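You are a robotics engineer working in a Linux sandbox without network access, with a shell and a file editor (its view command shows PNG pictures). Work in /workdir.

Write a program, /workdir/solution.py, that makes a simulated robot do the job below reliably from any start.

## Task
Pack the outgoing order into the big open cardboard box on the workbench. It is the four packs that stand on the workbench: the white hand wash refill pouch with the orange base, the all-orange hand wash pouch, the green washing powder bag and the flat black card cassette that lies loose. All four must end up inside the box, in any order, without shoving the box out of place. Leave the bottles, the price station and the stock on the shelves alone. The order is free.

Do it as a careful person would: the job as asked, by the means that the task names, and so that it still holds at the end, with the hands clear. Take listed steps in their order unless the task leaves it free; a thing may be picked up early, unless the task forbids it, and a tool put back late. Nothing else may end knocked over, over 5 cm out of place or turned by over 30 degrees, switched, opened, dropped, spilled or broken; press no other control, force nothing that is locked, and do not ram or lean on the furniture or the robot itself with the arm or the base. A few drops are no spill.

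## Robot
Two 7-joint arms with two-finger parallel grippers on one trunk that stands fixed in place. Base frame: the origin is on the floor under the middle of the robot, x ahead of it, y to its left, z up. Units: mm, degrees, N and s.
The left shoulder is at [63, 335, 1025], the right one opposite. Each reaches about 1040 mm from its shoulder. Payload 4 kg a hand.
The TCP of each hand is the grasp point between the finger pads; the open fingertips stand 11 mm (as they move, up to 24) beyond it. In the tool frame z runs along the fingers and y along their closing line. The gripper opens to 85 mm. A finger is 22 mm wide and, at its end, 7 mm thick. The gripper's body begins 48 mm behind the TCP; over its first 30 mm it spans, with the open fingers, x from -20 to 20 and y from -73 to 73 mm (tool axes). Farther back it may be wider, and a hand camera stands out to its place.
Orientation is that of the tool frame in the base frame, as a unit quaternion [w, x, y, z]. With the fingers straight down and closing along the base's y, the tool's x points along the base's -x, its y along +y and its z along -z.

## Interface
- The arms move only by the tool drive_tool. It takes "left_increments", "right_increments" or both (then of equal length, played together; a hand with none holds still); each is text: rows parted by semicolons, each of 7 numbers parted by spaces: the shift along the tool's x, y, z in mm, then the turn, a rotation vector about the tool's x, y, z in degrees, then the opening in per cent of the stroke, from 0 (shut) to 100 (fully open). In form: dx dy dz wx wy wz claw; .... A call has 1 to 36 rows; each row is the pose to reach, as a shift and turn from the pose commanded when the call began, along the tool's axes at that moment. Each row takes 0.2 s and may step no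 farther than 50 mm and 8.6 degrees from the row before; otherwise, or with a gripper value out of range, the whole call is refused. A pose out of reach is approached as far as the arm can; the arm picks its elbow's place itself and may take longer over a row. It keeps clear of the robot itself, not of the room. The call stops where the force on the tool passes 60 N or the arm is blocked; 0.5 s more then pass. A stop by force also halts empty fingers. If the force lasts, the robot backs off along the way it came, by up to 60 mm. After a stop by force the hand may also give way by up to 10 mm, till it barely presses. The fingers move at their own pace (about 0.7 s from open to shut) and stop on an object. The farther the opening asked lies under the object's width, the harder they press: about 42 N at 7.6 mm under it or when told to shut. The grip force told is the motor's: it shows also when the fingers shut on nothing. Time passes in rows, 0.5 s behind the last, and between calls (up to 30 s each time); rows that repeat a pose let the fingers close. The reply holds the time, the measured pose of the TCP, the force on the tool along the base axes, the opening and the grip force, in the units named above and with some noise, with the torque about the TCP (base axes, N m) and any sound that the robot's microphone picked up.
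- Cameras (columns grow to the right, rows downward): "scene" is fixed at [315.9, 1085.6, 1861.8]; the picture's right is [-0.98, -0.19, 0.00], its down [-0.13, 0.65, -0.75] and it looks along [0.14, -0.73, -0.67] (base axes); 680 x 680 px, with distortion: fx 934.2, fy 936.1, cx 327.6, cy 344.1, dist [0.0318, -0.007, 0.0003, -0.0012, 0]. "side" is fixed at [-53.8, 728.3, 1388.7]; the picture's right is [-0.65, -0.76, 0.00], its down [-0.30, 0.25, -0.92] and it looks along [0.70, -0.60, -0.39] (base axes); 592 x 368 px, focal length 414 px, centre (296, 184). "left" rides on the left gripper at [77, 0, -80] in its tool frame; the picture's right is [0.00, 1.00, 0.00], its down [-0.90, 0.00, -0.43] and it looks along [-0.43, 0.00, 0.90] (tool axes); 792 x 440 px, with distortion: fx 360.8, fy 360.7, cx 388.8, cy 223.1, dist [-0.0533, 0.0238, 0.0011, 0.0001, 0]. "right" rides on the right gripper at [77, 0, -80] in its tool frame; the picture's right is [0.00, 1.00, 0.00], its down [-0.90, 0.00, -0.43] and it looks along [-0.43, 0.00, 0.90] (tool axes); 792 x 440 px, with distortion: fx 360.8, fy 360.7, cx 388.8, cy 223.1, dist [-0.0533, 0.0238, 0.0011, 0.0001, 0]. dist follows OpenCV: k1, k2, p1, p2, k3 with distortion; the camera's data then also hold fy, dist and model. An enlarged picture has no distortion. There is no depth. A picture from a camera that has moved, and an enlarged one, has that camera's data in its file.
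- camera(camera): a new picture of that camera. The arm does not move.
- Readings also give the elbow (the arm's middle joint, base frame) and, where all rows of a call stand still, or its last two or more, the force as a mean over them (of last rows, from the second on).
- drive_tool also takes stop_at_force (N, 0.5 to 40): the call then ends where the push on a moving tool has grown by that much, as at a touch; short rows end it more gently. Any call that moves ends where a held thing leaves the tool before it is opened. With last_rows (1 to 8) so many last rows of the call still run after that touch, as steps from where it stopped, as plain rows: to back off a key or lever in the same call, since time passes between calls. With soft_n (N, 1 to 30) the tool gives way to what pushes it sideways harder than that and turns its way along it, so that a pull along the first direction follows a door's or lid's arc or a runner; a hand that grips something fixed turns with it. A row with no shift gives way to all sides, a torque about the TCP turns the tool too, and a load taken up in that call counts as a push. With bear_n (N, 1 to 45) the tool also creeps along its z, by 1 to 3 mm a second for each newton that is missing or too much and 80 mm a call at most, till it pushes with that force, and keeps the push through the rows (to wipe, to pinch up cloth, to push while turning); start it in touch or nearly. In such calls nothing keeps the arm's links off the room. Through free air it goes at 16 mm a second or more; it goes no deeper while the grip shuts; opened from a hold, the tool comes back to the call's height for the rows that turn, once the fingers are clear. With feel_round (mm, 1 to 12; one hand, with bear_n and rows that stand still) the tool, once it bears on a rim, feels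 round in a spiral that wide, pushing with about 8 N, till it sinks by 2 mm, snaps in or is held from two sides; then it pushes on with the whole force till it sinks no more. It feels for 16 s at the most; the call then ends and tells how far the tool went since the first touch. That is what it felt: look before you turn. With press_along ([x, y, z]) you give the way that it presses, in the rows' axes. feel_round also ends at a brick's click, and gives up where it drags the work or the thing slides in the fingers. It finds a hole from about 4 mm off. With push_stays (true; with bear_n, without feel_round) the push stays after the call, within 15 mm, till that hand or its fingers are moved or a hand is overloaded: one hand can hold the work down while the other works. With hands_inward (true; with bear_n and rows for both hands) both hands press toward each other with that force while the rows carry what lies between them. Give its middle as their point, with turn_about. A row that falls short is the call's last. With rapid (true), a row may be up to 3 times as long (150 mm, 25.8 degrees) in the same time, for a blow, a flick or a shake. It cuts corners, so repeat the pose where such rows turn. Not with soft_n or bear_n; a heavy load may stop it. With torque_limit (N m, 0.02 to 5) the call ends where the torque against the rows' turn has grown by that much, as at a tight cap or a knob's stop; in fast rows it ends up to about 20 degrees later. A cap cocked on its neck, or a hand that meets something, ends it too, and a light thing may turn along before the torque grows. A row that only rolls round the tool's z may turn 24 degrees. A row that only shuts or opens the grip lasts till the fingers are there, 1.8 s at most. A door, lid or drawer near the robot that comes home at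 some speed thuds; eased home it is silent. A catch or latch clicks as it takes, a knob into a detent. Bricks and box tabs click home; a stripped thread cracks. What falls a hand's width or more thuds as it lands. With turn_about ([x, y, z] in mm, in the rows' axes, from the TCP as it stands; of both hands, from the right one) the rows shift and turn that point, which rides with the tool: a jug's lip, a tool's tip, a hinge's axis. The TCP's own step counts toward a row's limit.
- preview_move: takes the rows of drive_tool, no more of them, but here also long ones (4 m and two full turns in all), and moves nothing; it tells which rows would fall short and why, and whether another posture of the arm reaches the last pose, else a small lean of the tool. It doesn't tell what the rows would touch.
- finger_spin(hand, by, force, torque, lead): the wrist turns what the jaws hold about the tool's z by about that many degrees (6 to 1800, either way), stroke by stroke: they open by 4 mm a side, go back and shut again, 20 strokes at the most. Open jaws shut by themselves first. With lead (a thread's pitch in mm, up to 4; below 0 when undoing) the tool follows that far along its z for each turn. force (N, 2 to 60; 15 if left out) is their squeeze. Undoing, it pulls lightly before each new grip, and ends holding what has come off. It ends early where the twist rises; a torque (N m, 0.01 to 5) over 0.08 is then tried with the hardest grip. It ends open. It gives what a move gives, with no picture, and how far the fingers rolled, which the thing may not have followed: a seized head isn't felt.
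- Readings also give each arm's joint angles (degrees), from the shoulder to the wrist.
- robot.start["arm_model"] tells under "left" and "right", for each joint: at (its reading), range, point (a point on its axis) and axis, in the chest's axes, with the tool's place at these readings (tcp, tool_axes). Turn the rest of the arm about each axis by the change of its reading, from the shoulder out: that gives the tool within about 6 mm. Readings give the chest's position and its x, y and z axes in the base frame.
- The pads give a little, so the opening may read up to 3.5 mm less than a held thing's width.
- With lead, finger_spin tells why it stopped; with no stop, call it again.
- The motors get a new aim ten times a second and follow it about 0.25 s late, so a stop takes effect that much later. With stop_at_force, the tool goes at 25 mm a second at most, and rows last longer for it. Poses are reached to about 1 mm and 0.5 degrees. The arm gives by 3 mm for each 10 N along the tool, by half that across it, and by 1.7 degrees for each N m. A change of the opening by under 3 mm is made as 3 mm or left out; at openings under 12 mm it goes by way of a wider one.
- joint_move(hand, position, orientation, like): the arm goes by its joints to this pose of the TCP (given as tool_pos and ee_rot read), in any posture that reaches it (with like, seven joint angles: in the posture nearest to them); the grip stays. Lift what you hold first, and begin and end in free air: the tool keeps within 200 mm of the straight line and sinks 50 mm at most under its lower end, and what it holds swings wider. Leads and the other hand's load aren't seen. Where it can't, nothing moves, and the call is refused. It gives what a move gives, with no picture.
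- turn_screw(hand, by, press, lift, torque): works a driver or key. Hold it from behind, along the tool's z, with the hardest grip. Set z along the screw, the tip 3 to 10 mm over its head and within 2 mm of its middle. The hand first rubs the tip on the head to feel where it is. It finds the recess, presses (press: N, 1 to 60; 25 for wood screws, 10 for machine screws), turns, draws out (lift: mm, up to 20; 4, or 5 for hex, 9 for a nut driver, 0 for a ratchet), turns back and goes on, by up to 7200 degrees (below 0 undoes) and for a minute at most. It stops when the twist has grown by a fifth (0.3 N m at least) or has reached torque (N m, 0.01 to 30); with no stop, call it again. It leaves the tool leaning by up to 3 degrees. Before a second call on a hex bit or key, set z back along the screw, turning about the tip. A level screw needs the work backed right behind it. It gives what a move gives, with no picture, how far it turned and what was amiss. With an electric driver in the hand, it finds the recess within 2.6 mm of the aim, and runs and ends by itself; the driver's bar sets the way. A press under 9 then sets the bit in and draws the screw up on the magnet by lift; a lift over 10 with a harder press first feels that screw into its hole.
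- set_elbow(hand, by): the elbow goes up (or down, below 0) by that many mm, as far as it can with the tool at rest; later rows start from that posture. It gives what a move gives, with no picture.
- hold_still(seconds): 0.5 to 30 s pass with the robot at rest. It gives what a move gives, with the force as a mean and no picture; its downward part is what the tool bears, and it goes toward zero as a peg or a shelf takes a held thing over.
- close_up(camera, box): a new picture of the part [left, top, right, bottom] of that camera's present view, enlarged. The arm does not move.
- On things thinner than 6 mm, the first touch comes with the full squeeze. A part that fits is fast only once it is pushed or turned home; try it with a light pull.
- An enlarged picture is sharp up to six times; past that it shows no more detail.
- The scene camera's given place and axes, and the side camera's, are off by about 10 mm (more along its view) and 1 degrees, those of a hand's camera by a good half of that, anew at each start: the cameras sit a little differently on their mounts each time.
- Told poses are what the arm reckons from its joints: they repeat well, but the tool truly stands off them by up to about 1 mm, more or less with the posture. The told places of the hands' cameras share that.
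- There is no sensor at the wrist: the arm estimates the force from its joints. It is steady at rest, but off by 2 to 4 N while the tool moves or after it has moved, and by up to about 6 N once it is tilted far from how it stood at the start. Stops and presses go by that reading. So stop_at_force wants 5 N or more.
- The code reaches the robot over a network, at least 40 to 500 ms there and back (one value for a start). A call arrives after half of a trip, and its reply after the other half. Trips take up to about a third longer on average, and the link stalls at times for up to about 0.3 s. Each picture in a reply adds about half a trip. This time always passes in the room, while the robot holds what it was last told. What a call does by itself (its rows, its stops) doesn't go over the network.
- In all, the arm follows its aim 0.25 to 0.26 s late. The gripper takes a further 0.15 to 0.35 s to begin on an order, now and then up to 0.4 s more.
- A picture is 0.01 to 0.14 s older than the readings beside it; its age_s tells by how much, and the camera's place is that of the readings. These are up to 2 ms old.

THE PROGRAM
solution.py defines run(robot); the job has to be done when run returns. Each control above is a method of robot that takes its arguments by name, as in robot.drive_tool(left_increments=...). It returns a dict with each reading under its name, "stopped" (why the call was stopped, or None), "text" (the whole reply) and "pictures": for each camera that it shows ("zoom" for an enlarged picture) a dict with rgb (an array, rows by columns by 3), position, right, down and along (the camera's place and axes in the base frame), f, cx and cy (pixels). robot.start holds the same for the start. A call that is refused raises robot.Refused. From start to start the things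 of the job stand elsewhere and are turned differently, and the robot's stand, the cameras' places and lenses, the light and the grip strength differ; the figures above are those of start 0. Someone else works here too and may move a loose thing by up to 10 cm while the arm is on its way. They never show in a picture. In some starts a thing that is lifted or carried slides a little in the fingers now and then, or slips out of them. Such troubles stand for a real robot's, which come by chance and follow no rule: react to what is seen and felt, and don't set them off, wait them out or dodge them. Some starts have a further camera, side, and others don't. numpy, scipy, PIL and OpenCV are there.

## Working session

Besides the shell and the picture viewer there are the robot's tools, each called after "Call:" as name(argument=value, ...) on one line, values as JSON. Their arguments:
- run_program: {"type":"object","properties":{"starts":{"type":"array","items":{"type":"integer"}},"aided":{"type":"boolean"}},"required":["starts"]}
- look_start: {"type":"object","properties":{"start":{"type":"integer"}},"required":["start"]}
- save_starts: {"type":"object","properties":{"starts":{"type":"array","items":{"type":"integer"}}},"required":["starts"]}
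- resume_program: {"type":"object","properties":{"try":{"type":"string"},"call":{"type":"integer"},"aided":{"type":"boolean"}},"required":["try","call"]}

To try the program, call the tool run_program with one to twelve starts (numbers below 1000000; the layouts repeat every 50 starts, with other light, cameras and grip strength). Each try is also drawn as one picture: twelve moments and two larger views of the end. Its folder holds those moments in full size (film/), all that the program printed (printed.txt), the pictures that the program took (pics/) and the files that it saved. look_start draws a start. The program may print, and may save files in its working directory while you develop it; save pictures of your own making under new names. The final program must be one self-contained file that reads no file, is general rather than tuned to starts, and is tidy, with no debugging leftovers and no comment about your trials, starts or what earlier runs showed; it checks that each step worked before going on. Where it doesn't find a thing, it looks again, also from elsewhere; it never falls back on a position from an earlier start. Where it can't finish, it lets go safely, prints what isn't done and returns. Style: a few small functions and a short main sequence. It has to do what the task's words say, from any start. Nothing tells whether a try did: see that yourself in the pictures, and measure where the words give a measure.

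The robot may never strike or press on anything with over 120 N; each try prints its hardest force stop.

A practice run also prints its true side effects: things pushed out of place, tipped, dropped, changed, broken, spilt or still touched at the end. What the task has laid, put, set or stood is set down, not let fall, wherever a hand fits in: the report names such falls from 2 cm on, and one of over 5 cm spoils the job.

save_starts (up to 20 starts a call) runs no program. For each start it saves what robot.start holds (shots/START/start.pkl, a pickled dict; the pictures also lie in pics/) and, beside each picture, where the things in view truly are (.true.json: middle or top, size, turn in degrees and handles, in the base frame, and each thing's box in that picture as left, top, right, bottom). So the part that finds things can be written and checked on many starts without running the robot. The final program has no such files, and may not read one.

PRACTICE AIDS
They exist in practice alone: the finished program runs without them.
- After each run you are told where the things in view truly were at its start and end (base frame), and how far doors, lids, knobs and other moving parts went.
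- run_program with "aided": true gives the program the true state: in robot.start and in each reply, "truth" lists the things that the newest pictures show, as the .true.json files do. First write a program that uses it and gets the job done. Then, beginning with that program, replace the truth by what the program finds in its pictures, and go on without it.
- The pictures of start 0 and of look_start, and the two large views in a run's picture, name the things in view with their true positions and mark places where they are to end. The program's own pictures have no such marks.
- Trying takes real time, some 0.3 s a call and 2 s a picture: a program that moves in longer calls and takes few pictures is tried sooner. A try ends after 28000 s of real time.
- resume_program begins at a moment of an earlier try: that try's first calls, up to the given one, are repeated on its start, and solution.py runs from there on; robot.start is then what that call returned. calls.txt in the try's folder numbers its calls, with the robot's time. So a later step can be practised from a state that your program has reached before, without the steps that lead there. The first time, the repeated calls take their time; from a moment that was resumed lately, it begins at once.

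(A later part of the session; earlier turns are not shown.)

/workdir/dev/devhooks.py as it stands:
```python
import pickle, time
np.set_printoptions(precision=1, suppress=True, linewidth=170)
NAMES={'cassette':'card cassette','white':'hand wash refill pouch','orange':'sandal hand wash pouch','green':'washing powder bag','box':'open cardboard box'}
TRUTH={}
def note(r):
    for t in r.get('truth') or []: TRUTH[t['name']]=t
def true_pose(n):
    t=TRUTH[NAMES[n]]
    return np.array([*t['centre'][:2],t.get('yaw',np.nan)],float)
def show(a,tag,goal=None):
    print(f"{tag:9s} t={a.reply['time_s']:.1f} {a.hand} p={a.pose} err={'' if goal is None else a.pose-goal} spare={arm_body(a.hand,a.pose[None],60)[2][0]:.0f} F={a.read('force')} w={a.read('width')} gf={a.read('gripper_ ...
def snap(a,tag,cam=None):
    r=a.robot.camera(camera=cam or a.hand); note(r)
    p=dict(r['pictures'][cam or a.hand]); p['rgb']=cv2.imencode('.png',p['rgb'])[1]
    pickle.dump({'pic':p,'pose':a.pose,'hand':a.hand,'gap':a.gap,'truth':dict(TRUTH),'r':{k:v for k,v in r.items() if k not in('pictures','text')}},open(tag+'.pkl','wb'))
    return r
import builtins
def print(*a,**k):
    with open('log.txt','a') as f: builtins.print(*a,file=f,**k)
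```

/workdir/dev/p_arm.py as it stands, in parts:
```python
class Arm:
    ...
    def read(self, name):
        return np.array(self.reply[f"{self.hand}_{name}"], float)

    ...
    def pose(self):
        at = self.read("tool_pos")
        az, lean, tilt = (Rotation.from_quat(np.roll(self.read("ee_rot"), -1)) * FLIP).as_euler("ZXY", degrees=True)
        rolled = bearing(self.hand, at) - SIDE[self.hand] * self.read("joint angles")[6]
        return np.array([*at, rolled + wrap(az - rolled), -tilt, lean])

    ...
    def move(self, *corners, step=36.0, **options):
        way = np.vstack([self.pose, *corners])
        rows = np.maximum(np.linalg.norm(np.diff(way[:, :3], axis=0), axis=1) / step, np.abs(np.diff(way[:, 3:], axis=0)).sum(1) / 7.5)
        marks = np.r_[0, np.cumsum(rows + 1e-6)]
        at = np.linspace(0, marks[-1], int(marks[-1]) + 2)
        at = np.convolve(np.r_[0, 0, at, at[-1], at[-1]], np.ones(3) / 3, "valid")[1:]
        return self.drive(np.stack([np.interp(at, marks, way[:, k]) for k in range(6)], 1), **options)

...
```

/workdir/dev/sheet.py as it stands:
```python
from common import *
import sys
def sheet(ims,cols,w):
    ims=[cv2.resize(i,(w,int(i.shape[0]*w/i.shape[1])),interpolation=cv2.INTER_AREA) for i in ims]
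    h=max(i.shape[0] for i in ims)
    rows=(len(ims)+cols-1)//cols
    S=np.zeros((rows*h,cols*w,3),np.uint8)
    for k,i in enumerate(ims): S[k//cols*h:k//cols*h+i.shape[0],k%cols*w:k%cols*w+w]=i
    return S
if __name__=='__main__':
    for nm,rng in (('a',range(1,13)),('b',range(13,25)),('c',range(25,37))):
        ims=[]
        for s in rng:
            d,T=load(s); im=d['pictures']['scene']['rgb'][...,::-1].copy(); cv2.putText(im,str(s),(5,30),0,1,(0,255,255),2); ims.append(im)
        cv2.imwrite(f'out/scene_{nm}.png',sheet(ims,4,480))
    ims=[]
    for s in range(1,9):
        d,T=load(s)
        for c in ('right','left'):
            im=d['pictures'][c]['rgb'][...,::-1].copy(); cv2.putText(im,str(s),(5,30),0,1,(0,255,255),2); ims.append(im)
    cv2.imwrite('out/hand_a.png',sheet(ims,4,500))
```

View /workdir/start0/pics/000_scene.png

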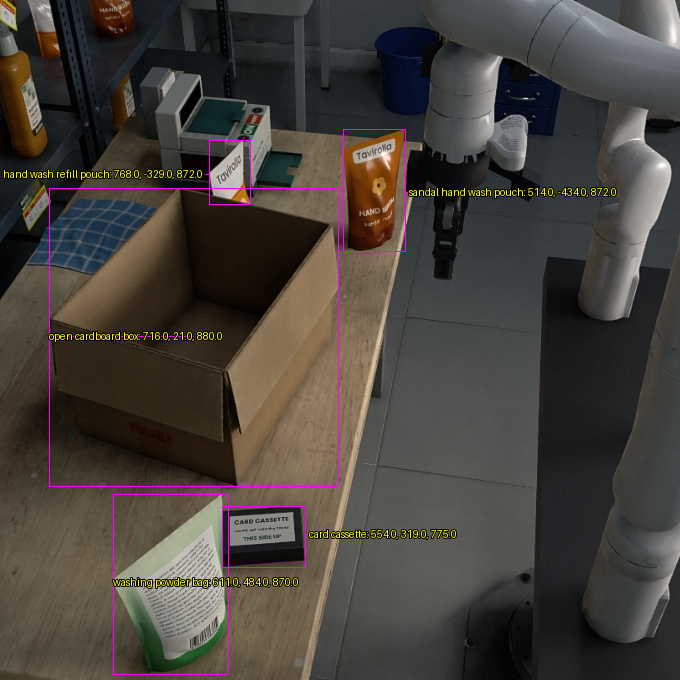

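```bash
cd /workdir/runs; for s in 13 14 17 18; do echo "#### $s"; sed -n '/== green/,/  IN /p' 020_start$s/log.txt | cut -c1-200; done; cat /workdir/dev/v2.py
```

```text
#### 13
== green [ 668.  438. -124.] [ -2.  17.   5.  -0.   5.   2. -83.  43.   3.  -1.  -2.  -2.  -3.   1.] 
 [[ 666.7  438.9  950.    56.    17.5   -3.5]
 [ 661.9  438.   990.    56.    17.5   -3.5]
 [ 661.3  438.4 1220.    56.    18.8   -4.9]
 [ 496.9  100.9 1220.   -25.3   17.5    0.1]
 [ 493.9  102.5  995.   -25.3   16.7    0.1]
 [ 493.9  102.5  955.   -25.3   16.7    0.1]]
hover     t=59.5 left p=[ 667.3  437.9 1025.3   56.1   17.6   -3.5] err=[ 0.6 -1.   0.3  0.1  0.1 -0. ] spare=97 F=[-0.2  1.7  0.3] w=85.2 gf=0.1 q=[ 26.9  45.5  69.5  68.3 -38.4  74.  -23.4] stop=Non
grasp     t=61.4 left p=[666.2 438.6 950.1  56.   17.4  -3.3] err=[-0.5 -0.3  0.1  0.  -0.   0.2] spare=94 F=[-0.2  2.2  0.6] w=60.4 gf=0.2 q=[ 27.7  49.2  66.7  77.1 -41.9  64.2 -20.3] stop=None
shut      t=63.1 left p=[666.1 439.4 950.1  56.   17.5  -3.4] err= spare=94 F=[0.  2.4 0.9] w=3.2 gf=17.6 q=[ 27.7  49.2  66.8  77.1 -41.8  64.  -20.3] stop=None
high      t=67.1 left p=[ 662.   439.5 1220.6   55.9   18.5   -4.9] err=[ 0.7  1.1  0.6 -0.1 -0.3 -0. ] spare=15 F=[-0.8  0.4 -9.8] w=2.8 gf=17.1 q=[ 10.3  40.9  67.5  26.3 -39.9 106.5 -33.9] stop=Non
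      {'centre': [663.0, 437.0, 1127.0], 'top_z': 1238.0}
over      t=72.2 left p=[ 497.   101.3 1220.8  -25.2   17.4    0. ] err=[ 0.1  0.4  0.8  0.1 -0.1 -0.1] spare=55 F=[  0.3   1.3 -10.2] w=2.4 gf=16.0 q=[ 66.3  17.4  59.5  63.2 -19.3  90.   11.9] stop=
      {'centre': [497.0, 103.0, 1119.0], 'top_z': 1237.0}
near      t=75.2 left p=[493.9 102.  994.  -25.2  17.1   0.3] err=[ 0.  -0.5 -1.   0.1  0.4  0.2] spare=77 F=[ 0.2  1.2 -9.7] w=4.0 gf=18.1 q=[ 68.5  21.5  55.  101.4 -25.1  50.8  20.6] stop=None
      {'centre': [494.0, 102.0, 892.0], 'top_z': 1012.0}
down      t=77.4 left p=[494.1 101.8 976.6 -25.2  16.8  -0.1] err=[ 0.2 -0.7 21.6  0.1  0.1 -0.3] spare=72 F=[ 0.3  0.3 -7.8] w=3.6 gf=18.1 q=[ 66.4  22.7  52.9 102.9 -27.1  48.7  22.3] stop=stopped i
down      t=78.7 left p=[493.7 103.1 974.2 -25.2  16.8  -0.1] err=[-0.2  0.6 19.2  0.1  0.1 -0.3] spare=71 F=[ 0.2  0.8 -5.9] w=3.6 gf=17.9 q=[ 66.1  22.7  52.5 103.3 -27.1  48.2  22.5] stop=stopped i
let go    t=84.0 left p=[ 494.2  100.9 1007.4  -25.2   16.6    0.1] err= spare=84 F=[  1.3   0.3 -11.5] w=49.2 gf=0.0 q=[ 67.9  20.6  54.   99.2 -23.2  53.3  18.6] stop=None
SNAG
let go    t=89.9 left p=[ 494.3  103.  1006.1  -25.3   16.5    0.3] err= spare=83 F=[  0.6   1.  -10. ] w=49.2 gf=0.0 q=[ 67.9  20.8  54.4  99.3 -23.5  53.4  19.3] stop=None
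SNAG
let go    t=96.8 left p=[ 494.1  101.9 1005.8  -25.3   16.4    0. ] err= spare=84 F=[  0.3   0.5 -10.2] w=49.2 gf=0.0 q=[ 67.9  20.8  54.5  99.3 -23.8  53.5  19.5] stop=None
SNAG
let go    t=104.2 left p=[ 493.5  101.2 1008.8  -25.4   16.9    0.2] err= spare=83 F=[-0.5  1.6 -0.5] w=49.6 gf=0.1 q=[ 68.7  20.4  55.1  99.5 -23.5  53.3  19.2] stop=None
  IN  [493.9 102.5 -25.3] {'centre': [491.0, 63.0, 875.0], 'top_z': 985.0}
#### 14
== green [818. 470. -93.] [  6.  22.  18.  -0.  42.  11. -22. -50. -24.  -3.  -9.  -3.   3.   5.] 
 [[ 810.3  470.4  950.    87.    21.5  -17.1]
 [ 768.8  462.9  990.    87.    21.5  -17.1]
 [ 764.   463.1 1220.    87.    24.   -27.7]
 [ 670.4  154.3 1220.   -40.9   23.    -1.9]
 [ 673.4  154.2  995.   -40.9   18.9   -3.8]
 [ 673.4  154.2  955.   -40.9   18.9   -3.8]]
hover     t=78.5 left p=[ 812.   470.4 1025.    87.2   21.6  -17.5] err=[ 1.7 -0.   0.   0.2  0.1 -0.3] spare=18 F=[ 0.2 -1.8  0.9] w=85.1 gf=0.0 q=[  8.8  60.1  59.7  27.7 -35.   80.9 -74.3] stop=Non
grasp     t=81.2 left p=[810.1 469.7 951.   86.9  21.3 -17.2] err=[-0.2 -0.7  1.  -0.1 -0.2 -0.1] spare=44 F=[2.2 0.2 2. ] w=60.5 gf=0.0 q=[ 13.9  62.1  59.9  42.5 -36.6  68.6 -70.4] stop=None
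shut      t=83.1 left p=[809.5 470.3 950.4  86.7  21.7 -17. ] err= spare=45 F=[0.5 0.7 2.7] w=2.3 gf=33.4 q=[ 13.9  62.2  59.9  42.4 -36.4  68.8 -70.4] stop=None
eased     t=84.2 left p=[809.4 470.6 950.8  86.5  21.8 -17.1] err= spare=45 F=[-0.1  1.   3.5] w=2.1 gf=33.3 q=[ 14.1  62.1  60.   42.7 -36.4  68.5 -70.2] stop=None
high      t=88.7 left p=[ 764.5  463.9 1220.    87.6   23.5  -27.7] err=[ 0.5  0.8  0.   0.6 -0.5  0. ] spare=11 F=[ 0.7  0.3 -8.5] w=1.6 gf=32.2 q=[ 10.2  45.8  63.5  23.1 -33.2  88.4 -75.5] stop=Non
      {'centre': [780.0, 465.0, 1127.0], 'top_z': 1240.0}
over      t=95.7 left p=[ 671.2  154.7 1220.2  -40.6   23.2   -2. ] err=[ 0.8  0.4  0.2  0.3  0.2 -0.1] spare=16 F=[ -0.4  -2.1 -11.1] w=1.6 gf=32.3 q=[ 18.7  37.5  35.7  27.2 -40.3 101.   33.5] stop=
      {'centre': [669.0, 157.0, 1117.0], 'top_z': 1230.0}
near      t=100.4 left p=[673.3 155.1 994.6 -41.4  18.6  -3.6] err=[-0.1  0.9 -0.4 -0.5 -0.3  0.2] spare=105 F=[ -0.8  -0.7 -10.1] w=1.6 gf=32.5 q=[ 26.5  39.2  33.4  67.2 -37.6  69.3  50. ] stop=None
      {'centre': [668.0, 157.0, 887.0], 'top_z': 999.0}
down      t=103.1 left p=[673.3 154.4 984.5 -40.9  18.6  -3.7] err=[-0.1  0.2 29.5  0.  -0.3  0.1] spare=106 F=[-0.1 -2.5 -5.1] w=1.6 gf=32.5 q=[ 26.6  39.5  32.9  68.6 -37.7  67.6  50.1] stop=stopped
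let go    t=109.5 left p=[ 672.3  154.  1015.   -40.8   18.5   -3.5] err= spare=99 F=[-1.3  0.4  1.4] w=49.9 gf=0.1 q=[ 26.4  38.3  33.2  64.9 -36.1  71.7  47.5] stop=None
  IN  [672.3 152.9 -40.9] {'centre': [672.0, 158.0, 875.0], 'top_z': 985.0}
#### 17
== green [872. 393. 124.] [  7.  24.  25.   2.  54.   6.  79. -59.  28.  -3.  -7.  -5.  -8.   2.] 
 [[ 863.8  387.4  950.   -56.    23.7   22.1]
 [ 809.6  383.9  990.   -56.    23.7   22.1]
 [ 807.5  382.5 1220.   -56.    26.9   27.7]
 [ 578.   117.7 1220.     5.7   22.1    2.4]
 [ 570.6  120.5  995.     5.7   20.6    3.2]
 [ 570.6  120.5  955.     5.7   20.6    3.2]]
hover     t=106.5 left p=[ 863.9  386.8 1025.4  -56.2   23.6   22.1] err=[ 0.1 -0.6  0.4 -0.2 -0.1  0. ] spare=29 F=[ 0.5 -1.1  1.4] w=85.2 gf=0.1 q=[ -6.8  53.8   8.   33.4 -21.5  64.7  75. ] stop=No
grasp     t=109.2 left p=[863.8 387.5 949.7 -55.8  23.5  22.2] err=[ 0.   0.1 -0.3  0.2 -0.2  0.1] spare=55 F=[ 1.5 -2.2  1.3] w=60.5 gf=0.0 q=[ -6.1  54.8   8.1  45.4 -24.1  52.4  79.5] stop=None
shut      t=110.8 left p=[863.3 387.4 949.4 -55.5  23.7  21.6] err= spare=53 F=[ 0.4 -2.2  2.2] w=2.5 gf=27.5 q=[ -6.3  55.    7.9  44.8 -24.3  53.3  79.3] stop=None
high      t=115.4 left p=[ 805.8  381.9 1220.2  -56.2   26.7   27.8] err=[-1.7 -0.6  0.2 -0.2 -0.3  0.2] spare=15 F=[ 0.2 -0.9 -9.8] w=3.2 gf=28.4 q=[ -7.6  41.8   9.4  24.4 -22.3  79.2  73. ] stop=No
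      {'centre': [823.0, 388.0, 1138.0], 'top_z': 1250.0}
over      t=120.8 left p=[ 578.   118.1 1219.6    5.6   22.3    2.3] err=[-0.   0.4 -0.4 -0.1  0.1 -0.1] spare=49 F=[ 1.7 -0.4 -8.5] w=2.0 gf=27.3 q=[ 45.4  24.   30.1  50.2  -0.4  89.2 -24.8] stop=No
      {'centre': [579.0, 121.0, 1125.0], 'top_z': 1237.0}
near      t=124.4 left p=[571.6 120.8 994.6   5.8  20.9   2.9] err=[ 1.   0.3 -0.4  0.1  0.3 -0.3] spare=90 F=[ 1.2 -0.2 -8.3] w=2.5 gf=27.6 q=[ 49.5  26.2  29.2  89.    0.5  50.8 -30.3] stop=None
      {'centre': [573.0, 125.0, 897.0], 'top_z': 1011.0}
down      t=127.5 left p=[570.9 120.5 974.5   5.8  20.7   3. ] err=[ 0.3  0.  19.5  0.1  0.1 -0.2] spare=84 F=[ 1.9  0.7 -4.6] w=2.0 gf=26.5 q=[ 49.2  27.5  28.7  90.9   0.3  48.  -30.7] stop=stopped 
let go    t=133.5 left p=[ 570.1  120.2 1008.8    5.3   20.7    3.7] err= spare=96 F=[  2.2   0.1 -10.8] w=49.5 gf=0.0 q=[ 49.6  25.6  28.9  87.    1.6  53.8 -30.4] stop=None
SNAG
let go    t=140.6 left p=[ 570.3  121.6 1006.8    5.5   20.8    3.1] err= spare=94 F=[  2.1  -0.1 -10.6] w=49.5 gf=0.1 q=[ 48.8  25.4  28.1  87.5   1.4  53.2 -30.2] stop=None
SNAG
let go    t=147.7 left p=[ 571.7  121.1 1006.4    5.8   20.6    3.3] err= spare=95 F=[  1.1  -0.8 -10.1] w=50.0 gf=0.0 q=[ 48.4  25.7  27.7  86.9   1.6  53.7 -30.7] stop=None
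SNAG
let go    t=155.8 left p=[ 571.7  119.9 1005.2    5.9   20.5    3.5] err= spare=95 F=[ 1.1 -0.9 -9.2] w=49.2 gf=0.1 q=[ 49.5  26.1  29.2  86.8   0.9  53.8 -30.3] stop=None
SNAG
  IN  [570.5 121.9   5.7] {'centre': [593.0, 80.0, 1120.0], 'top_z': 1240.0}
#### 18
== green [804. 363.  -5.] [-12.  38.  -1.   5.   2.   1. 106. -20.  28.  -5.  -9.   8.  -6.  11.] 
 [[ 804.   363.1  957.1   -5.    38.2   -0.1]
 [ 802.4  363.   997.1   -5.    38.2   -0.1]
 [ 802.4  362.9 1227.1   -5.    39.1   -0. ]
 [ 782.5  124.1 1227.1   11.8   42.5   -0.7]
 [ 777.6  123.4 1010.3   11.8   33.     4.4]
 [ 777.6  123.4  970.3   11.8   33.     4.4]]
hover     t=77.8 left p=[ 804.6  363.6 1032.5   -5.1   38.3    0.1] err=[ 0.6  0.5  0.4 -0.1  0.1  0.2] spare=57 F=[ 2.5 -0.7  2.3] w=85.3 gf=0.0 q=[-14.   38.3 -16.7  68.4   7.8  36.5   4.6] stop=Non
grasp     t=80.8 left p=[804.1 363.2 956.9  -5.1  38.1  -0.4] err=[ 0.1  0.1 -0.2 -0.1 -0.1 -0.3] spare=36 F=[ 2.8 -3.1  2.5] w=60.3 gf=0.0 q=[-14.   42.2 -15.8  75.5   8.3  25.8   4.4] stop=None
shut      t=83.5 left p=[804.2 362.5 957.2  -5.1  38.1  -0.4] err= spare=36 F=[ 1.7 -3.   0. ] w=2.0 gf=25.8 q=[-13.9  42.2 -15.8  75.4   8.3  25.9   4.4] stop=None
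high      t=87.3 left p=[ 802.3  362.2 1226.8   -4.9   38.9    0.3] err=[-0.1 -0.7 -0.3  0.1 -0.2  0.3] spare=27 F=[ 1.2 -2.6 -8.6] w=2.0 gf=26.5 q=[ -9.7  38.2 -15.5  32.    6.4  71.8   5.9] stop=Non
      {'centre': [802.0, 363.0, 1135.0], 'top_z': 1249.0}
over      t=91.4 left p=[ 783.1  123.9 1227.6   11.8   42.4   -0.8] err=[ 0.6 -0.2  0.5 -0.1 -0.1 -0.1] spare=14 F=[ 4.  -0.7 -8.1] w=2.0 gf=25.9 q=[ 25.4  42.3   0.7  25.   23.4  77.5 -34.9] stop=Non
      {'centre': [799.0, 125.0, 1134.0], 'top_z': 1251.0}
near      t=95.6 left p=[ 778.9  124.1 1010.2   11.7   33.1    4.4] err=[ 1.3  0.7 -0.1 -0.1  0.  -0. ] spare=70 F=[ 2.  -2.7 -6.4] w=2.0 gf=25.5 q=[ 24.8  46.3  -0.4  52.2  26.6  58.9 -44.8] stop=Non
      {'centre': [775.0, 125.0, 908.0], 'top_z': 1029.0}
down      t=99.0 left p=[778.2 122.9 984.9  11.7  33.1   4.4] err=[ 0.6 -0.5 14.6 -0.1  0.  -0. ] spare=79 F=[ 0.  -2.1 -3. ] w=1.5 gf=24.7 q=[ 25.2  47.1   0.4  55.4  27.1  55.2 -46.8] stop=stopped i
down      t=101.0 left p=[777.7 123.4 980.6  11.8  33.1   4.4] err=[ 0.1 -0.  10.3  0.   0.  -0. ] spare=81 F=[ 0.5 -1.2 -1.1] w=1.5 gf=24.9 q=[ 25.3  47.1   0.7  56.1  27.1  54.5 -47.1] stop=stopped 
let go    t=109.3 left p=[ 778.9  123.3 1013.5   11.7   33.2    4.4] err= spare=69 F=[1.4 0.3 1.3] w=50.0 gf=0.1 q=[ 25.   46.2   0.2  51.9  26.1  59.  -44.5] stop=None
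  IN  [777.2 125.4  11.8] {'centre': [743.0, 114.0, 875.0], 'top_z': 987.0}
from common import *
from sheet import sheet
import sys
ims=[]
for f in sys.argv[2:]:
    im=rec(f)['pic']['rgb'][...,::-1].copy(); cv2.putText(im,f[-40:],(5,22),0,0.7,(0,255,255),2); ims.append(im)
c=int(sys.argv[1])
cv2.imwrite('out/v2.png',sheet(ims,c,min(792,1800//c)))
```

```bash
cd /workdir/dev; ls ../runs/020_start17/; cat ../runs/020_start17/calls.txt | sed -n 1,200p | cut -c1-150 | tail -60
```

```text
calls.txt
carry_cassette_high_1.pkl
carry_cassette_high_2.pkl
carry_cassette_near_2.pkl
carry_cassette_over_2.pkl
carry_green_high_3.pkl
carry_green_near_3.pkl
carry_green_over_3.pkl
carry_orange_high_4.pkl
carry_orange_near_4.pkl
carry_orange_over_4.pkl
carry_white_high_5.pkl
carry_white_near_5.pkl
carry_white_over_5.pkl
film
film.png
final.pkl
high_cassette_1.pkl
high_cassette_2.pkl
high_green_3.pkl
high_orange_4.pkl
high_white_5.pkl
in_cassette_2.pkl
in_green_3.pkl
in_orange_4.pkl
in_white_5.pkl
log.txt
lost2_cassette_1.pkl
lost3_cassette_1.pkl
lost_cassette_1.pkl
near_cassette_1.pkl
near_cassette_2.pkl
near_green_3.pkl
near_orange_4.pkl
near_white_5.pkl
pics
printed.txt
solution.py
sv_left_0.pkl
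sv_left_1.pkl
sv_left_2.pkl
sv_left_3.pkl
sv_right_0.pkl
sv_right_1.pkl
sv_right_2.pkl
sv_right_3.pkl
61 131.6 s drive_tool
62 133.5 s drive_tool
63 135.4 s drive_tool
64 137.1 s drive_tool
65 138.8 s drive_tool
66 140.6 s drive_tool
67 142.5 s drive_tool
68 144.1 s drive_tool
69 145.8 s drive_tool
70 147.7 s drive_tool
71 150.3 s drive_tool
72 152.0 s drive_tool
73 153.8 s drive_tool
74 155.8 s drive_tool
75 157.7 s drive_tool
76 160.4 s drive_tool
77 162.7 s drive_tool
78 163.1 s camera
79 166.6 s drive_tool
80 169.0 s drive_tool
81 169.5 s camera
82 172.1 s drive_tool
83 172.5 s camera
84 174.8 s drive_tool
85 177.4 s drive_tool
86 181.6 s drive_tool
87 182.0 s camera
88 187.5 s drive_tool
89 187.9 s camera
90 191.6 s drive_tool
91 192.0 s camera
92 194.9 s drive_tool
93 196.8 s drive_tool
94 198.8 s drive_tool
95 200.5 s drive_tool
96 202.4 s drive_tool
97 205.1 s drive_tool
98 206.8 s drive_tool
99 207.2 s camera
100 210.2 s drive_tool
101 210.7 s camera
102 213.4 s drive_tool
103 213.9 s camera
104 216.9 s drive_tool
105 219.2 s drive_tool
106 222.8 s drive_tool
107 223.2 s camera
108 227.8 s drive_tool
109 228.2 s camera
110 231.7 s drive_tool
111 232.0 s camera
112 234.9 s drive_tool
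113 236.8 s drive_tool
114 238.5 s drive_tool
115 240.5 s drive_tool
116 243.3 s drive_tool
117 244.9 s drive_tool
118 245.3 s camera
119 249.1 s drive_tool
120 249.5 s camera
```

```bash
cd /workdir/dev; export OMP_NUM_THREADS=1; R=../runs/020_start17; python v2.py 2 $R/near_green_3.pkl $R/carry_green_high_3.pkl $R/carry_green_near_3.pkl $R/in_green_3.pkl; sed -n 45,62p $R/calls.txt
```

```text
45 98.6 s drive_tool
46 99.0 s camera
47 103.5 s drive_tool
48 103.9 s camera
49 106.5 s drive_tool
50 106.9 s camera
51 109.2 s drive_tool
52 110.8 s drive_tool
53 115.4 s drive_tool
54 115.8 s camera
55 120.8 s drive_tool
56 121.2 s camera
57 124.4 s drive_tool
58 124.8 s camera
59 127.5 s drive_tool
60 129.4 s drive_tool
61 131.6 s drive_tool
62 133.5 s drive_tool
```

View /workdir/dev/out/v2.png

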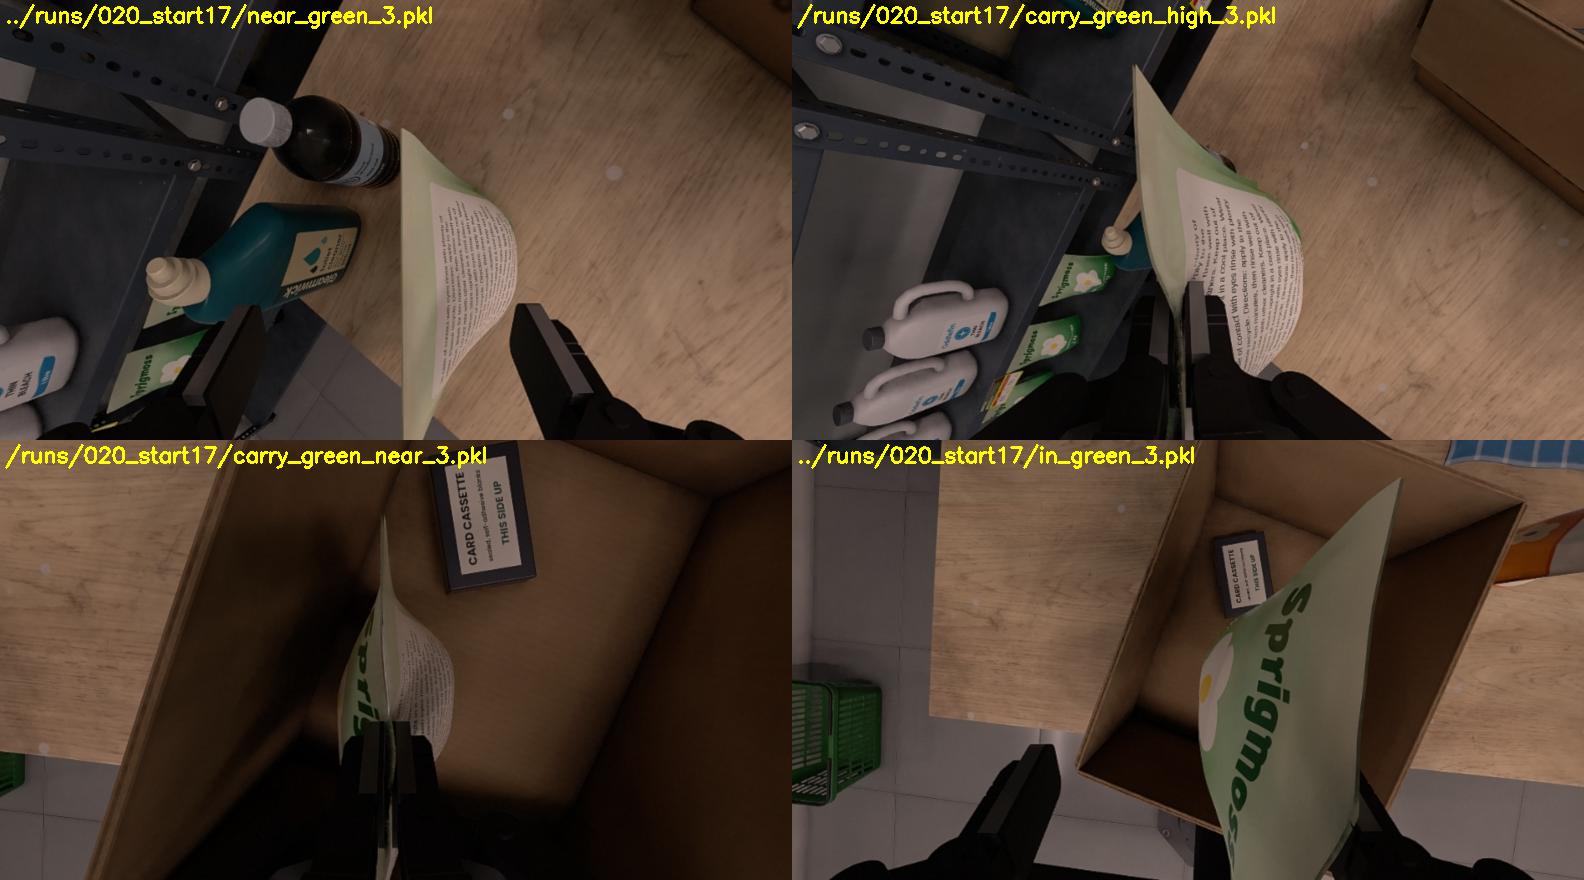

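```bash
cd /workdir/dev; cat > t_snag.py <<'E'
import re,glob,os
for l in sorted(glob.glob('/workdir/runs/0[012]*/log.txt')):
    txt=open(l).read()
    for blk in txt.split('== ')[1:]:
        name=blk.split()[0]
        if name=='cassette': continue
        L=blk.split('\n'); out=[]; 
        for i,x in enumerate(L):
            m=re.match(r'(shut|high|over|near|down|let go)\s.*?p=\[([^\]]*)\].*F=\[([^\]]*)\] w=([\d.]+) gf=([\d.]+)',x)
            if m:
                p=list(map(float,m[2].split())); F=list(map(float,m[3].split()))
                t=re.search(r"'top_z': ([\d.]+)",L[i+1]) if L[i+1].startswith('    ') else None
                if m[1]=='shut': out.append(f"z{p[2]:.0f} t{p[4]:3.0f} l{p[5]:3.0f} gf{float(m[5]):3.0f} w{m[4]}")
                elif m[1]=='let go': out.append(f"F{F[2]:.0f}")
                elif m[1]=='down': out.append(f"dn{p[2]:.0f}/{F[2]:.0f}")
                else: out.append(f"w{m[4]}"+(f"/{float(t[1])-p[2]:.0f}" if t else ''))
        m=re.search(r"  IN  \[([^\]]*)\] \{'centre': \[([^\]]*)\]",blk)
        if m:
            a=list(map(float,m[1].split())); b=list(map(float,m[2].split(',')))
            out.append(f"off {b[0]-a[0]:.0f},{b[1]-a[1]:.0f} z{b[2]:.0f}")
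        if out: print(l.split('/')[3],name[:5],' '.join(out))
E
python t_snag.py | grep green; python t_snag.py | grep -v green | tail -50
```

```text
008_start0 green z950 t 25 l  2 gf 36 w1.6 w1.6/29 w2.0/16 w1.6/8 dn981/-2 off 1,-11 z875
008_start1 green z950 t 11 l -0 gf 20 w3.5 w2.4/24 w1.9/25 w4.8/22 dn969/-6 off -1,6 z875
008_start15 green z954 t 34 l -5 gf 21 w2.6 w2.6/28 w2.6/15 w2.6/35
011_start1 green z950 t 15 l -0 gf 20 w3.5 w1.6/21 w1.9/20 w2.4/18 dn973/-6 off -15,6 z875
011_start10 green z951 t 15 l-23 gf 35 w2.3 w2.0/22 w2.0/21 w1.7/21 dn974/-2 off 74,-20 z834
011_start11 green z949 t 26 l -6 gf 37 w1.4 w1.4/25 w1.4/24 w1.4/21 dn964/-4 off -21,-12 z1127
011_start12 green z951 t 15 l -5 gf 22 w2.8 w1.7/25 w2.5/23 w2.8/24 dn971/-7 off 1,0 z875
011_start2 green z950 t 27 l -0 gf 19 w4.4 w1.7/33 w1.7/23 w2.7/17 dn972/-5 off 2,-10 z875
011_start3 green z950 t 15 l -4 gf 26 w1.4 w1.4/32 w1.4/32 w1.4/30 dn959/-3 off -0,-10 z875
011_start4 green z950 t 22 l  0 gf 33 w1.9 w1.9/29 w1.9/21 w2.4/21 dn971/-7 off -1,3 z875
011_start5 green z950 t 32 l  3 gf 29 w1.6 w1.6/19 w1.6/2 w1.6/-5 dn997/0 off 20,9 z875
011_start6 green z950 t 25 l  2 gf 38 w1.5 w1.5/26 w1.5/24 w2.0/22 dn965/-6 off -17,22 z1133
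011_start7 green z950 t 25 l  4 gf 36 w1.9 w1.5/26 w1.5/20 w1.9/17 dn969/-7 off -5,2 z875
011_start8 green z961 t 44 l  5 gf 25 w1.6 w1.6/16 w1.2/21 w1.2/20 dn982/-8 off -8,4 z875
011_start9 green z956 t 37 l  1 gf 35 w2.3 w2.3/24 w2.3/28 w2.3/20 dn971/-4 off 4,2 z875
020_start10 green z949 t 16 l-23 gf 37 w4.0 w2.0/20 w1.7/20 w1.7/16 dn978/-2 F1 off -1,28 z875
020_start11 green z950 t 26 l -6 gf 38 w2.2 w1.4/28 w1.4/24 w1.4/17 dn973/-6 dn972/-2 F0 off 12,-2 z875
020_start13 green z950 t 18 l -3 gf 18 w3.2 w2.8/17 w2.4/16 w4.0/18 dn977/-8 dn974/-6 F-12 F-10 F-10 F-0 off -3,-40 z875
020_start14 green z950 t 22 l-17 gf 33 w2.3 w1.6/20 w1.6/10 w1.6/4 dn984/-5 F1 off -0,5 z875
020_start16 green z950 t 20 l -5 gf 19 w2.4 w1.6/28 w2.4/25 w1.9/19 dn972/-5 F-2 off 5,11 z875
020_start17 green z949 t 24 l 22 gf 28 w2.5 w3.2/30 w2.0/17 w2.5/16 dn974/-5 F-11 F-11 F-10 F-9 off 22,-42 z1120
020_start18 green z957 t 38 l -0 gf 26 w2.0 w2.0/22 w2.0/23 w2.0/19 dn985/-3 dn981/-1 F1 off -34,-11 z875
020_start19 green z952 t 32 l  2 gf 28 w3.2 w2.4/23 w2.0/15 w1.6/18 dn972/-6 F-2 off -11,-8 z875
020_start21 green z950 t 25 l -3 gf 20 w3.5 w3.3/32 w3.3/28 w3.3/24 dn965/-7 F-3 off 6,-1 z875
020_start22 green z958 t 39 l -1 gf 19 w1.5 w1.5/12 w1.5/11 w1.9/10 dn989/-3 F1 off -14,4 z875
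020_start23 green z950 t 12 l-19 gf 18 w5.6 w3.2/27 w2.9/17 w2.4/14 dn975/-8 dn973/-3 F0 off 3,4 z875
020_start6 green z951 t 25 l  1 gf 38 w2.0 w1.5/22 w1.5/24 w1.5/24 dn965/-5 F-0 off 14,-7 z875
008_start15 orang z965 t 42 l  0 gf 20 w2.0 w2.0/20 w2.0/20 w1.7/21 dn977/-2 off -12,2 z877
008_start15 white z965 t 42 l 11 gf 20 w2.3 w1.7/14 w1.7/10 w1.7/15 dn983/-3 off -4,-4 z877
011_start1 orang z955 t 23 l  0 gf 18 w1.9 w1.6/21 w1.6/23 w1.6/13 dn979/-4 off 21,-15 z877
011_start1 white z955 t 25 l -0 gf 18 w1.9 w0.0/-133
011_start10 orang z955 t 17 l -2 gf 34 w1.7 w1.7/32 w1.3/31 w1.3/39 dn957/-4 off 36,6 z877
011_start10 white z955 t 13 l 22 gf 34 w1.7 w1.7/31 w1.7/8 w1.7/9 dn982/-4 off 11,-3 z877
011_start11 orang z956 t 30 l  2 gf 37 w1.4 w1.4/31 w1.4/24 w1.4/28 dn972/-2 off -21,7 z877
011_start11 white z954 t 23 l-12 gf 38 w1.4 w2.2/36 w2.2/30 w1.4/31 dn962/-2 off 5,-2 z871
011_start12 orang z955 t 21 l -1 gf 22 w2.0 w1.7/29 w1.7/28 w1.7/29 dn963/-1 off 17,-5 z877
011_start12 white z955 t  9 l 11 gf 20 w2.5 w1.7/28 w1.7/24 w1.7/23 dn966/-0 off 3,17 z877
011_start2 orang z968 t 44 l 13 gf 16 w2.3 w1.7/16 w1.7/16 w1.7/15 dn982/-3 off 14,-2 z877
011_start2 white z955 t 23 l -1 gf 17 w3.1 w2.1/28 w1.7/31 w1.7/27 dn966/-5 off -2,4 z877
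011_start3 orang z955 t 15 l  0 gf 26 w1.4 w1.4/30 w2.2/37 w1.4/33 dn966/-3 off -8,-20 z877
011_start3 white z956 t 20 l  6 gf 27 w1.4 w1.4/26 w1.4/27 w1.4/26 dn971/-2 off -41,-14 z877
011_start4 orang z958 t 32 l  1 gf 33 w1.6 w0.0/-67
011_start4 white z955 t 16 l  1 gf 33 w1.6 w1.6/18 w1.6/10 w1.6/13 dn985/-4 off 10,-11 z877
011_start5 orang z966 t 43 l -1 gf 29 w1.9 w1.9/18 w1.6/10 w1.6/10 dn986/-3 off 9,4 z877
011_start5 white z955 t 29 l-17 gf 29 w1.9 w1.6/17 w1.6/17 w1.6/23 dn982/-2 off -44,-14 z877
011_start6 orang z966 t 42 l -4 gf 38 w1.5 w1.5/16 w1.5/1 w1.5/5 dn1005/-4 off 8,-20 z881
011_start6 white z955 t 19 l -9 gf 38 w1.5 w1.5/32 w1.5/32 w1.5/28 dn1006/5 off -2,-30 z923
011_start7 orang z956 t 26 l -1 gf 36 w1.5 w1.5/20 w1.1/16 w1.1/11 dn981/-3 off -14,-41 z877
011_start7 white z955 t 23 l-10 gf 36 w1.5 w1.5/24 w1.5/27 w1.1/20 dn975/-3 off 1,-1 z877
011_start8 orang z968 t 44 l  2 gf 26 w1.6 w1.6/13 w1.6/10 w1.6/10 dn984/-0 off -15,-3 z877
011_start8 white z968 t 45 l -7 gf 27 w2.0 w1.6/14 w1.6/-2 w1.6/-7 dn1001/0 off 10,-0 z877
011_start9 orang z960 t 36 l -1 gf 35 w1.6 w1.6/26 w1.6/16 w1.6/25 dn973/-5 off 21,15 z877
011_start9 white z956 t 30 l  2 gf 34 w1.6 w1.6/25 w1.3/19 w1.3/18 dn974/-2 off 10,3 z877
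020_start10 orang z955 t 15 l -1 gf 34 w1.3 w1.3/26 w1.3/28 w1.3/26 dn964/-6 F-1 off 7,-6 z877
020_start10 white z955 t 20 l 16 gf 14 w2.6 w2.0/28 w2.0/19 w2.0/17 dn975/-6 dn973/-0 F-3 off 4,-0 z877
020_start11 orang z956 t 30 l  1 gf 38 w1.4 w1.4/20 w1.4/26 w1.4/26 dn973/-2 F-1 off -8,6 z877
020_start11 white z955 t 23 l-12 gf 38 w1.4 w1.4/31 w1.4/29 w1.4/22 dn966/-3 F-1 off -10,-0 z877
020_start13 orang z955 t 29 l -1 gf 17 w2.8 w2.0/25 w1.6/23 w2.0/26 dn971/-2 dn970/0 F-1 off -14,-0 z877
020_start13 white z955 t 16 l  0 gf 17 w2.8 w2.0/28 w2.0/27 w2.4/33 dn995/6 dn991/2 dn988/4 F2 F-0 F0 F-1 off 25,-5 z875
020_start14 orang z958 t 32 l -3 gf 33 w1.6 w1.6/29 w1.6/26 w1.6/24 dn971/-4 F-10 F0 off -49,5 z877
020_start14 white z968 t 45 l -0 gf 32 w1.6 w1.6/16 w1.6/14 w1.6/-4 dn1016/-2 dn993/0 F-2 F-4 F-2 F-2 off -8,7 z887
020_start16 orang z954 t 23 l -1 gf 18 w2.7 w1.6/25 w1.9/23 w1.9/22 dn975/-2 F-1 off -17,-7 z877
020_start16 white z955 t 21 l  1 gf 19 w2.7 w1.6/29 w1.6/27 w1.6/21 dn970/-4 dn966/1 F-2 off -9,10 z877
020_start17 orang z955 t 19 l -1 gf 26 w1.5 w1.5/26 w1.5/26 w2.0/21 dn972/-2 dn971/0 F0 off 2,2 z877
020_start17 white z955 t 22 l 11 gf 27 w2.5 w1.5/28 w1.5/22 w2.0/20 dn974/-2 F0 off -7,-3 z877
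020_start18 orang z968 t 45 l -2 gf 26 w2.0 w1.5/14 w1.5/10 w1.5/10 dn988/-2 F-2 off 4,8 z877
020_start18 white z960 t 37 l  0 gf 26 w1.5 w1.5/19 w1.5/15 w1.5/18 dn973/-4 F-8 F0 off -4,1 z877
020_start19 orang z955 t 16 l -0 gf 29 w3.2 w1.6/27 w1.6/30 w1.6/35 dn964/-4 F-2 off 11,-7 z878
020_start19 white z955 t 18 l  5 gf 26 w1.6 w2.0/29 w1.6/30 w1.6/26 dn967/-3 F-2 off -11,19 z877
020_start21 orang z955 t 14 l -0 gf 17 w1.5 w2.0/18 w2.0/11 w1.5/7 dn983/-2 dn981/0 F1 off -0,0 z877
020_start21 white z954 t 19 l 16 gf 20 w2.4 w2.9/29 w2.0/31 w1.5/21 dn972/-2 F1 off 6,-16 z877
020_start22 orang z968 t 45 l  3 gf 19 w1.5 w1.5/11 w1.1/16 w1.1/16 dn981/-4 F-1 off -4,1 z877
020_start22 white z967 t 45 l  7 gf 20 w1.9 w1.5/18 w1.5/22 w1.5/18 dn991/-8 F-2 off 7,-3 z876
020_start23 orang z955 t 19 l -2 gf 25 w1.6 w1.6/28 w1.6/26 w1.6/26 dn969/-4 F0 off -8,5 z878
020_start23 white z955 t 18 l -1 gf 25 w1.9 w1.6/34 w1.6/29 w1.6/26 dn966/-3 F-0 off -2,9 z877
020_start6 orang z966 t 41 l -4 gf 38 w1.5 w1.5/12 w1.5/16 w1.5/12 dn980/-6 F-2 off -6,-0 z877
020_start6 white z955 t 18 l-10 gf 38 w1.5 w1.5/28 w1.5/28 w1.5/34 dn971/-6 dn969/-5 F-2 off 14,-19 z877
```

```bash
cd /workdir/dev; cat > e6.py <<'E'
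def zoom(a,cam,P,half,tag):
    r=a.robot.camera(camera=cam); p=r['pictures'][cam]
    d=np.array(P)-p['position']; z=d@p['along']; u=p['cx']+p['f']*(d@p['right'])/z; v=p['cy']+p['f']*(d@p['down'])/z; h=half*p['f']/z
    H,W=p['rgb'].shape[:2]
    box=[int(max(0,u-h)),int(max(0,v-h)),int(min(W,u+h)),int(min(H,v+h))]
    print(tag,box)
    r=a.robot.close_up(camera=cam,box=box); im=r['pictures']['zoom']['rgb']
    cv2.imwrite(tag+'.png',im[...,::-1])
def run(robot):
    a=Arm(robot,'left'); b=Arm(robot,'right')
    show(a,'st')
    P=a.pose[:3]+[0,-40,0]
    zoom(a,'left',P,50,'z0')
    zoom(a,'scene',P,70,'z1')
    b.move(np.array([520,-230,1230,90,60,0.])); show(b,'b')
    zoom(b,'right',P,60,'z2')
    b.move(np.array([430,-200,1230,55,60,0.])); show(b,'b')
    zoom(b,'right',P,60,'z3')
    g=a.pose; g[3]-=60; a.move(g,step=15); show(a,'turn')
    P=a.pose[:3]+[-30,-20,0]
    zoom(b,'right',P,60,'z4')
    zoom(a,'scene',P,70,'z5')
E
cat p_geom.py p_plan.py p_arm.py devhooks.py e6.py > ../solution.py
```

```text
(no output)
```

Call:
resume_program(try="020_start17", call=78, aided=true)

```text
start 17: the program ran to its end; ended at 181 s after 15 calls; force stops 0; side effects: powder was dropped, not set down; washing powder bag was let fall 25 cm into its place; picture: runs/021_start17/film.png
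truly, at the start (base frame, mm): card cassette middle [528.0, 446.0, 775.0], turned -17.0 degrees; open cardboard box middle [630.0, 43.0, 880.0], turned 164.0 degrees; sandal hand wash pouch middle [546.0, -514.0, 872.0], turned -175.0 degrees; washing powder bag middle [872.0, 393.0, 870.0], turned 124.0 degrees; hand wash refill pouch middle [771.0, -278.0, 872.0], turned 142.0 degrees
truly, at the end (base frame, mm): card cassette middle [724.0, 67.0, 781.0], turned 15.0 degrees; open cardboard box middle [630.0, 43.0, 880.0], turned 164.0 degrees; sandal hand wash pouch middle [546.0, -514.0, 872.0], turned -175.0 degrees; washing powder bag middle [580.0, 92.0, 870.0]; hand wash refill pouch middle [771.0, -278.0, 872.0], turned 142.0 degrees
truly, parts that move: left workbench drawer slides from 0 (shut) to 475 (open) mm: 0 at the start, 0 to 0 on the way, 0 at the end; middle workbench drawer slides from 0 (shut) to 475 (open) mm: 0 at the start, 0 to 0 on the way, 0 at the end
```

```bash
cd /workdir/dev; cat ../runs/021_start17/log.txt | cut -c1-200; cat mont.py sheet.py; python - <<'E'
import cv2,numpy as np
ims=[cv2.resize(cv2.imread(f'/workdir/runs/021_start17/z{k}.png'),(560,560)) for k in range(6)]
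ims=[np.clip((i/255.)**.6*255,0,255).astype('uint8') for i in ims]
cv2.imwrite('out/v2.png',np.vstack([np.hstack(ims[:3]),np.hstack(ims[3:])]))
E
```

```text
st        t=163.1 left p=[ 579.4  118.8 1212.9    5.6   21.4    3.5] err= spare=47 F=[ 0.4 -0.3 -8.8] w=84.0 gf=0.0 q=[ 44.2  24.9  28.1  49.5   0.8  90.1 -25. ] stop=None
z0 [352, 188, 701, 440]
z1 [247, 98, 343, 194]
b         t=170.2 right p=[ 519.7 -230.2 1229.6   90.    59.9   -0.2] err= spare=21 F=[ 1.7 -0.6  1. ] w=85.2 gf=0.1 q=[ -5.3  25.3  25.   70.1 -65.8 112.8 108.6] stop=None
z2 [389, 0, 537, 37]
b         t=173.7 right p=[ 429.4 -200.2 1230.9   55.    60.     0. ] err= spare=64 F=[ 3.1 -0.6  2.1] w=85.2 gf=0.0 q=[  4.  -12.   20.9 110.7 -57.1  68.8  88.8] stop=None
z3 [272, 0, 417, 36]
turn      t=178.7 left p=[ 579.   118.7 1220.5  -54.4   22.7    3.5] err= spare=58 F=[ 0.3 -1.3  0.5] w=85.2 gf=0.1 q=[ 22.7  20.8  12.3  53.3 -17.   86.8  41.2] stop=None
z4 [225, 0, 373, 27]
z5 [222, 92, 318, 188]
import sys,cv2
from sheet import sheet
out,cols,w=sys.argv[1],int(sys.argv[2]),int(sys.argv[3])
ims=[]
for f in sys.argv[4:]:
    im=cv2.imread(f); cv2.putText(im,'/'.join(f.split('/')[-3:]).replace('/pics','').replace('/film',''),(5,22),0,0.7,(0,255,255),2); ims.append(im)
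cv2.imwrite(out,sheet(ims,cols,w))
from common import *
import sys
def sheet(ims,cols,w):
    ims=[cv2.resize(i,(w,int(i.shape[0]*w/i.shape[1])),interpolation=cv2.INTER_AREA) for i in ims]
    h=max(i.shape[0] for i in ims)
    rows=(len(ims)+cols-1)//cols
    S=np.zeros((rows*h,cols*w,3),np.uint8)
    for k,i in enumerate(ims): S[k//cols*h:k//cols*h+i.shape[0],k%cols*w:k%cols*w+w]=i
    return S
if __name__=='__main__':
    for nm,rng in (('a',range(1,13)),('b',range(13,25)),('c',range(25,37))):
        ims=[]
        for s in rng:
            d,T=load(s); im=d['pictures']['scene']['rgb'][...,::-1].copy(); cv2.putText(im,str(s),(5,30),0,1,(0,255,255),2); ims.append(im)
        cv2.imwrite(f'out/scene_{nm}.png',sheet(ims,4,480))
    ims=[]
    for s in range(1,9):
        d,T=load(s)
        for c in ('right','left'):
            im=d['pictures'][c]['rgb'][...,::-1].copy(); cv2.putText(im,str(s),(5,30),0,1,(0,255,255),2); ims.append(im)
    cv2.imwrite('out/hand_a.png',sheet(ims,4,500))
```

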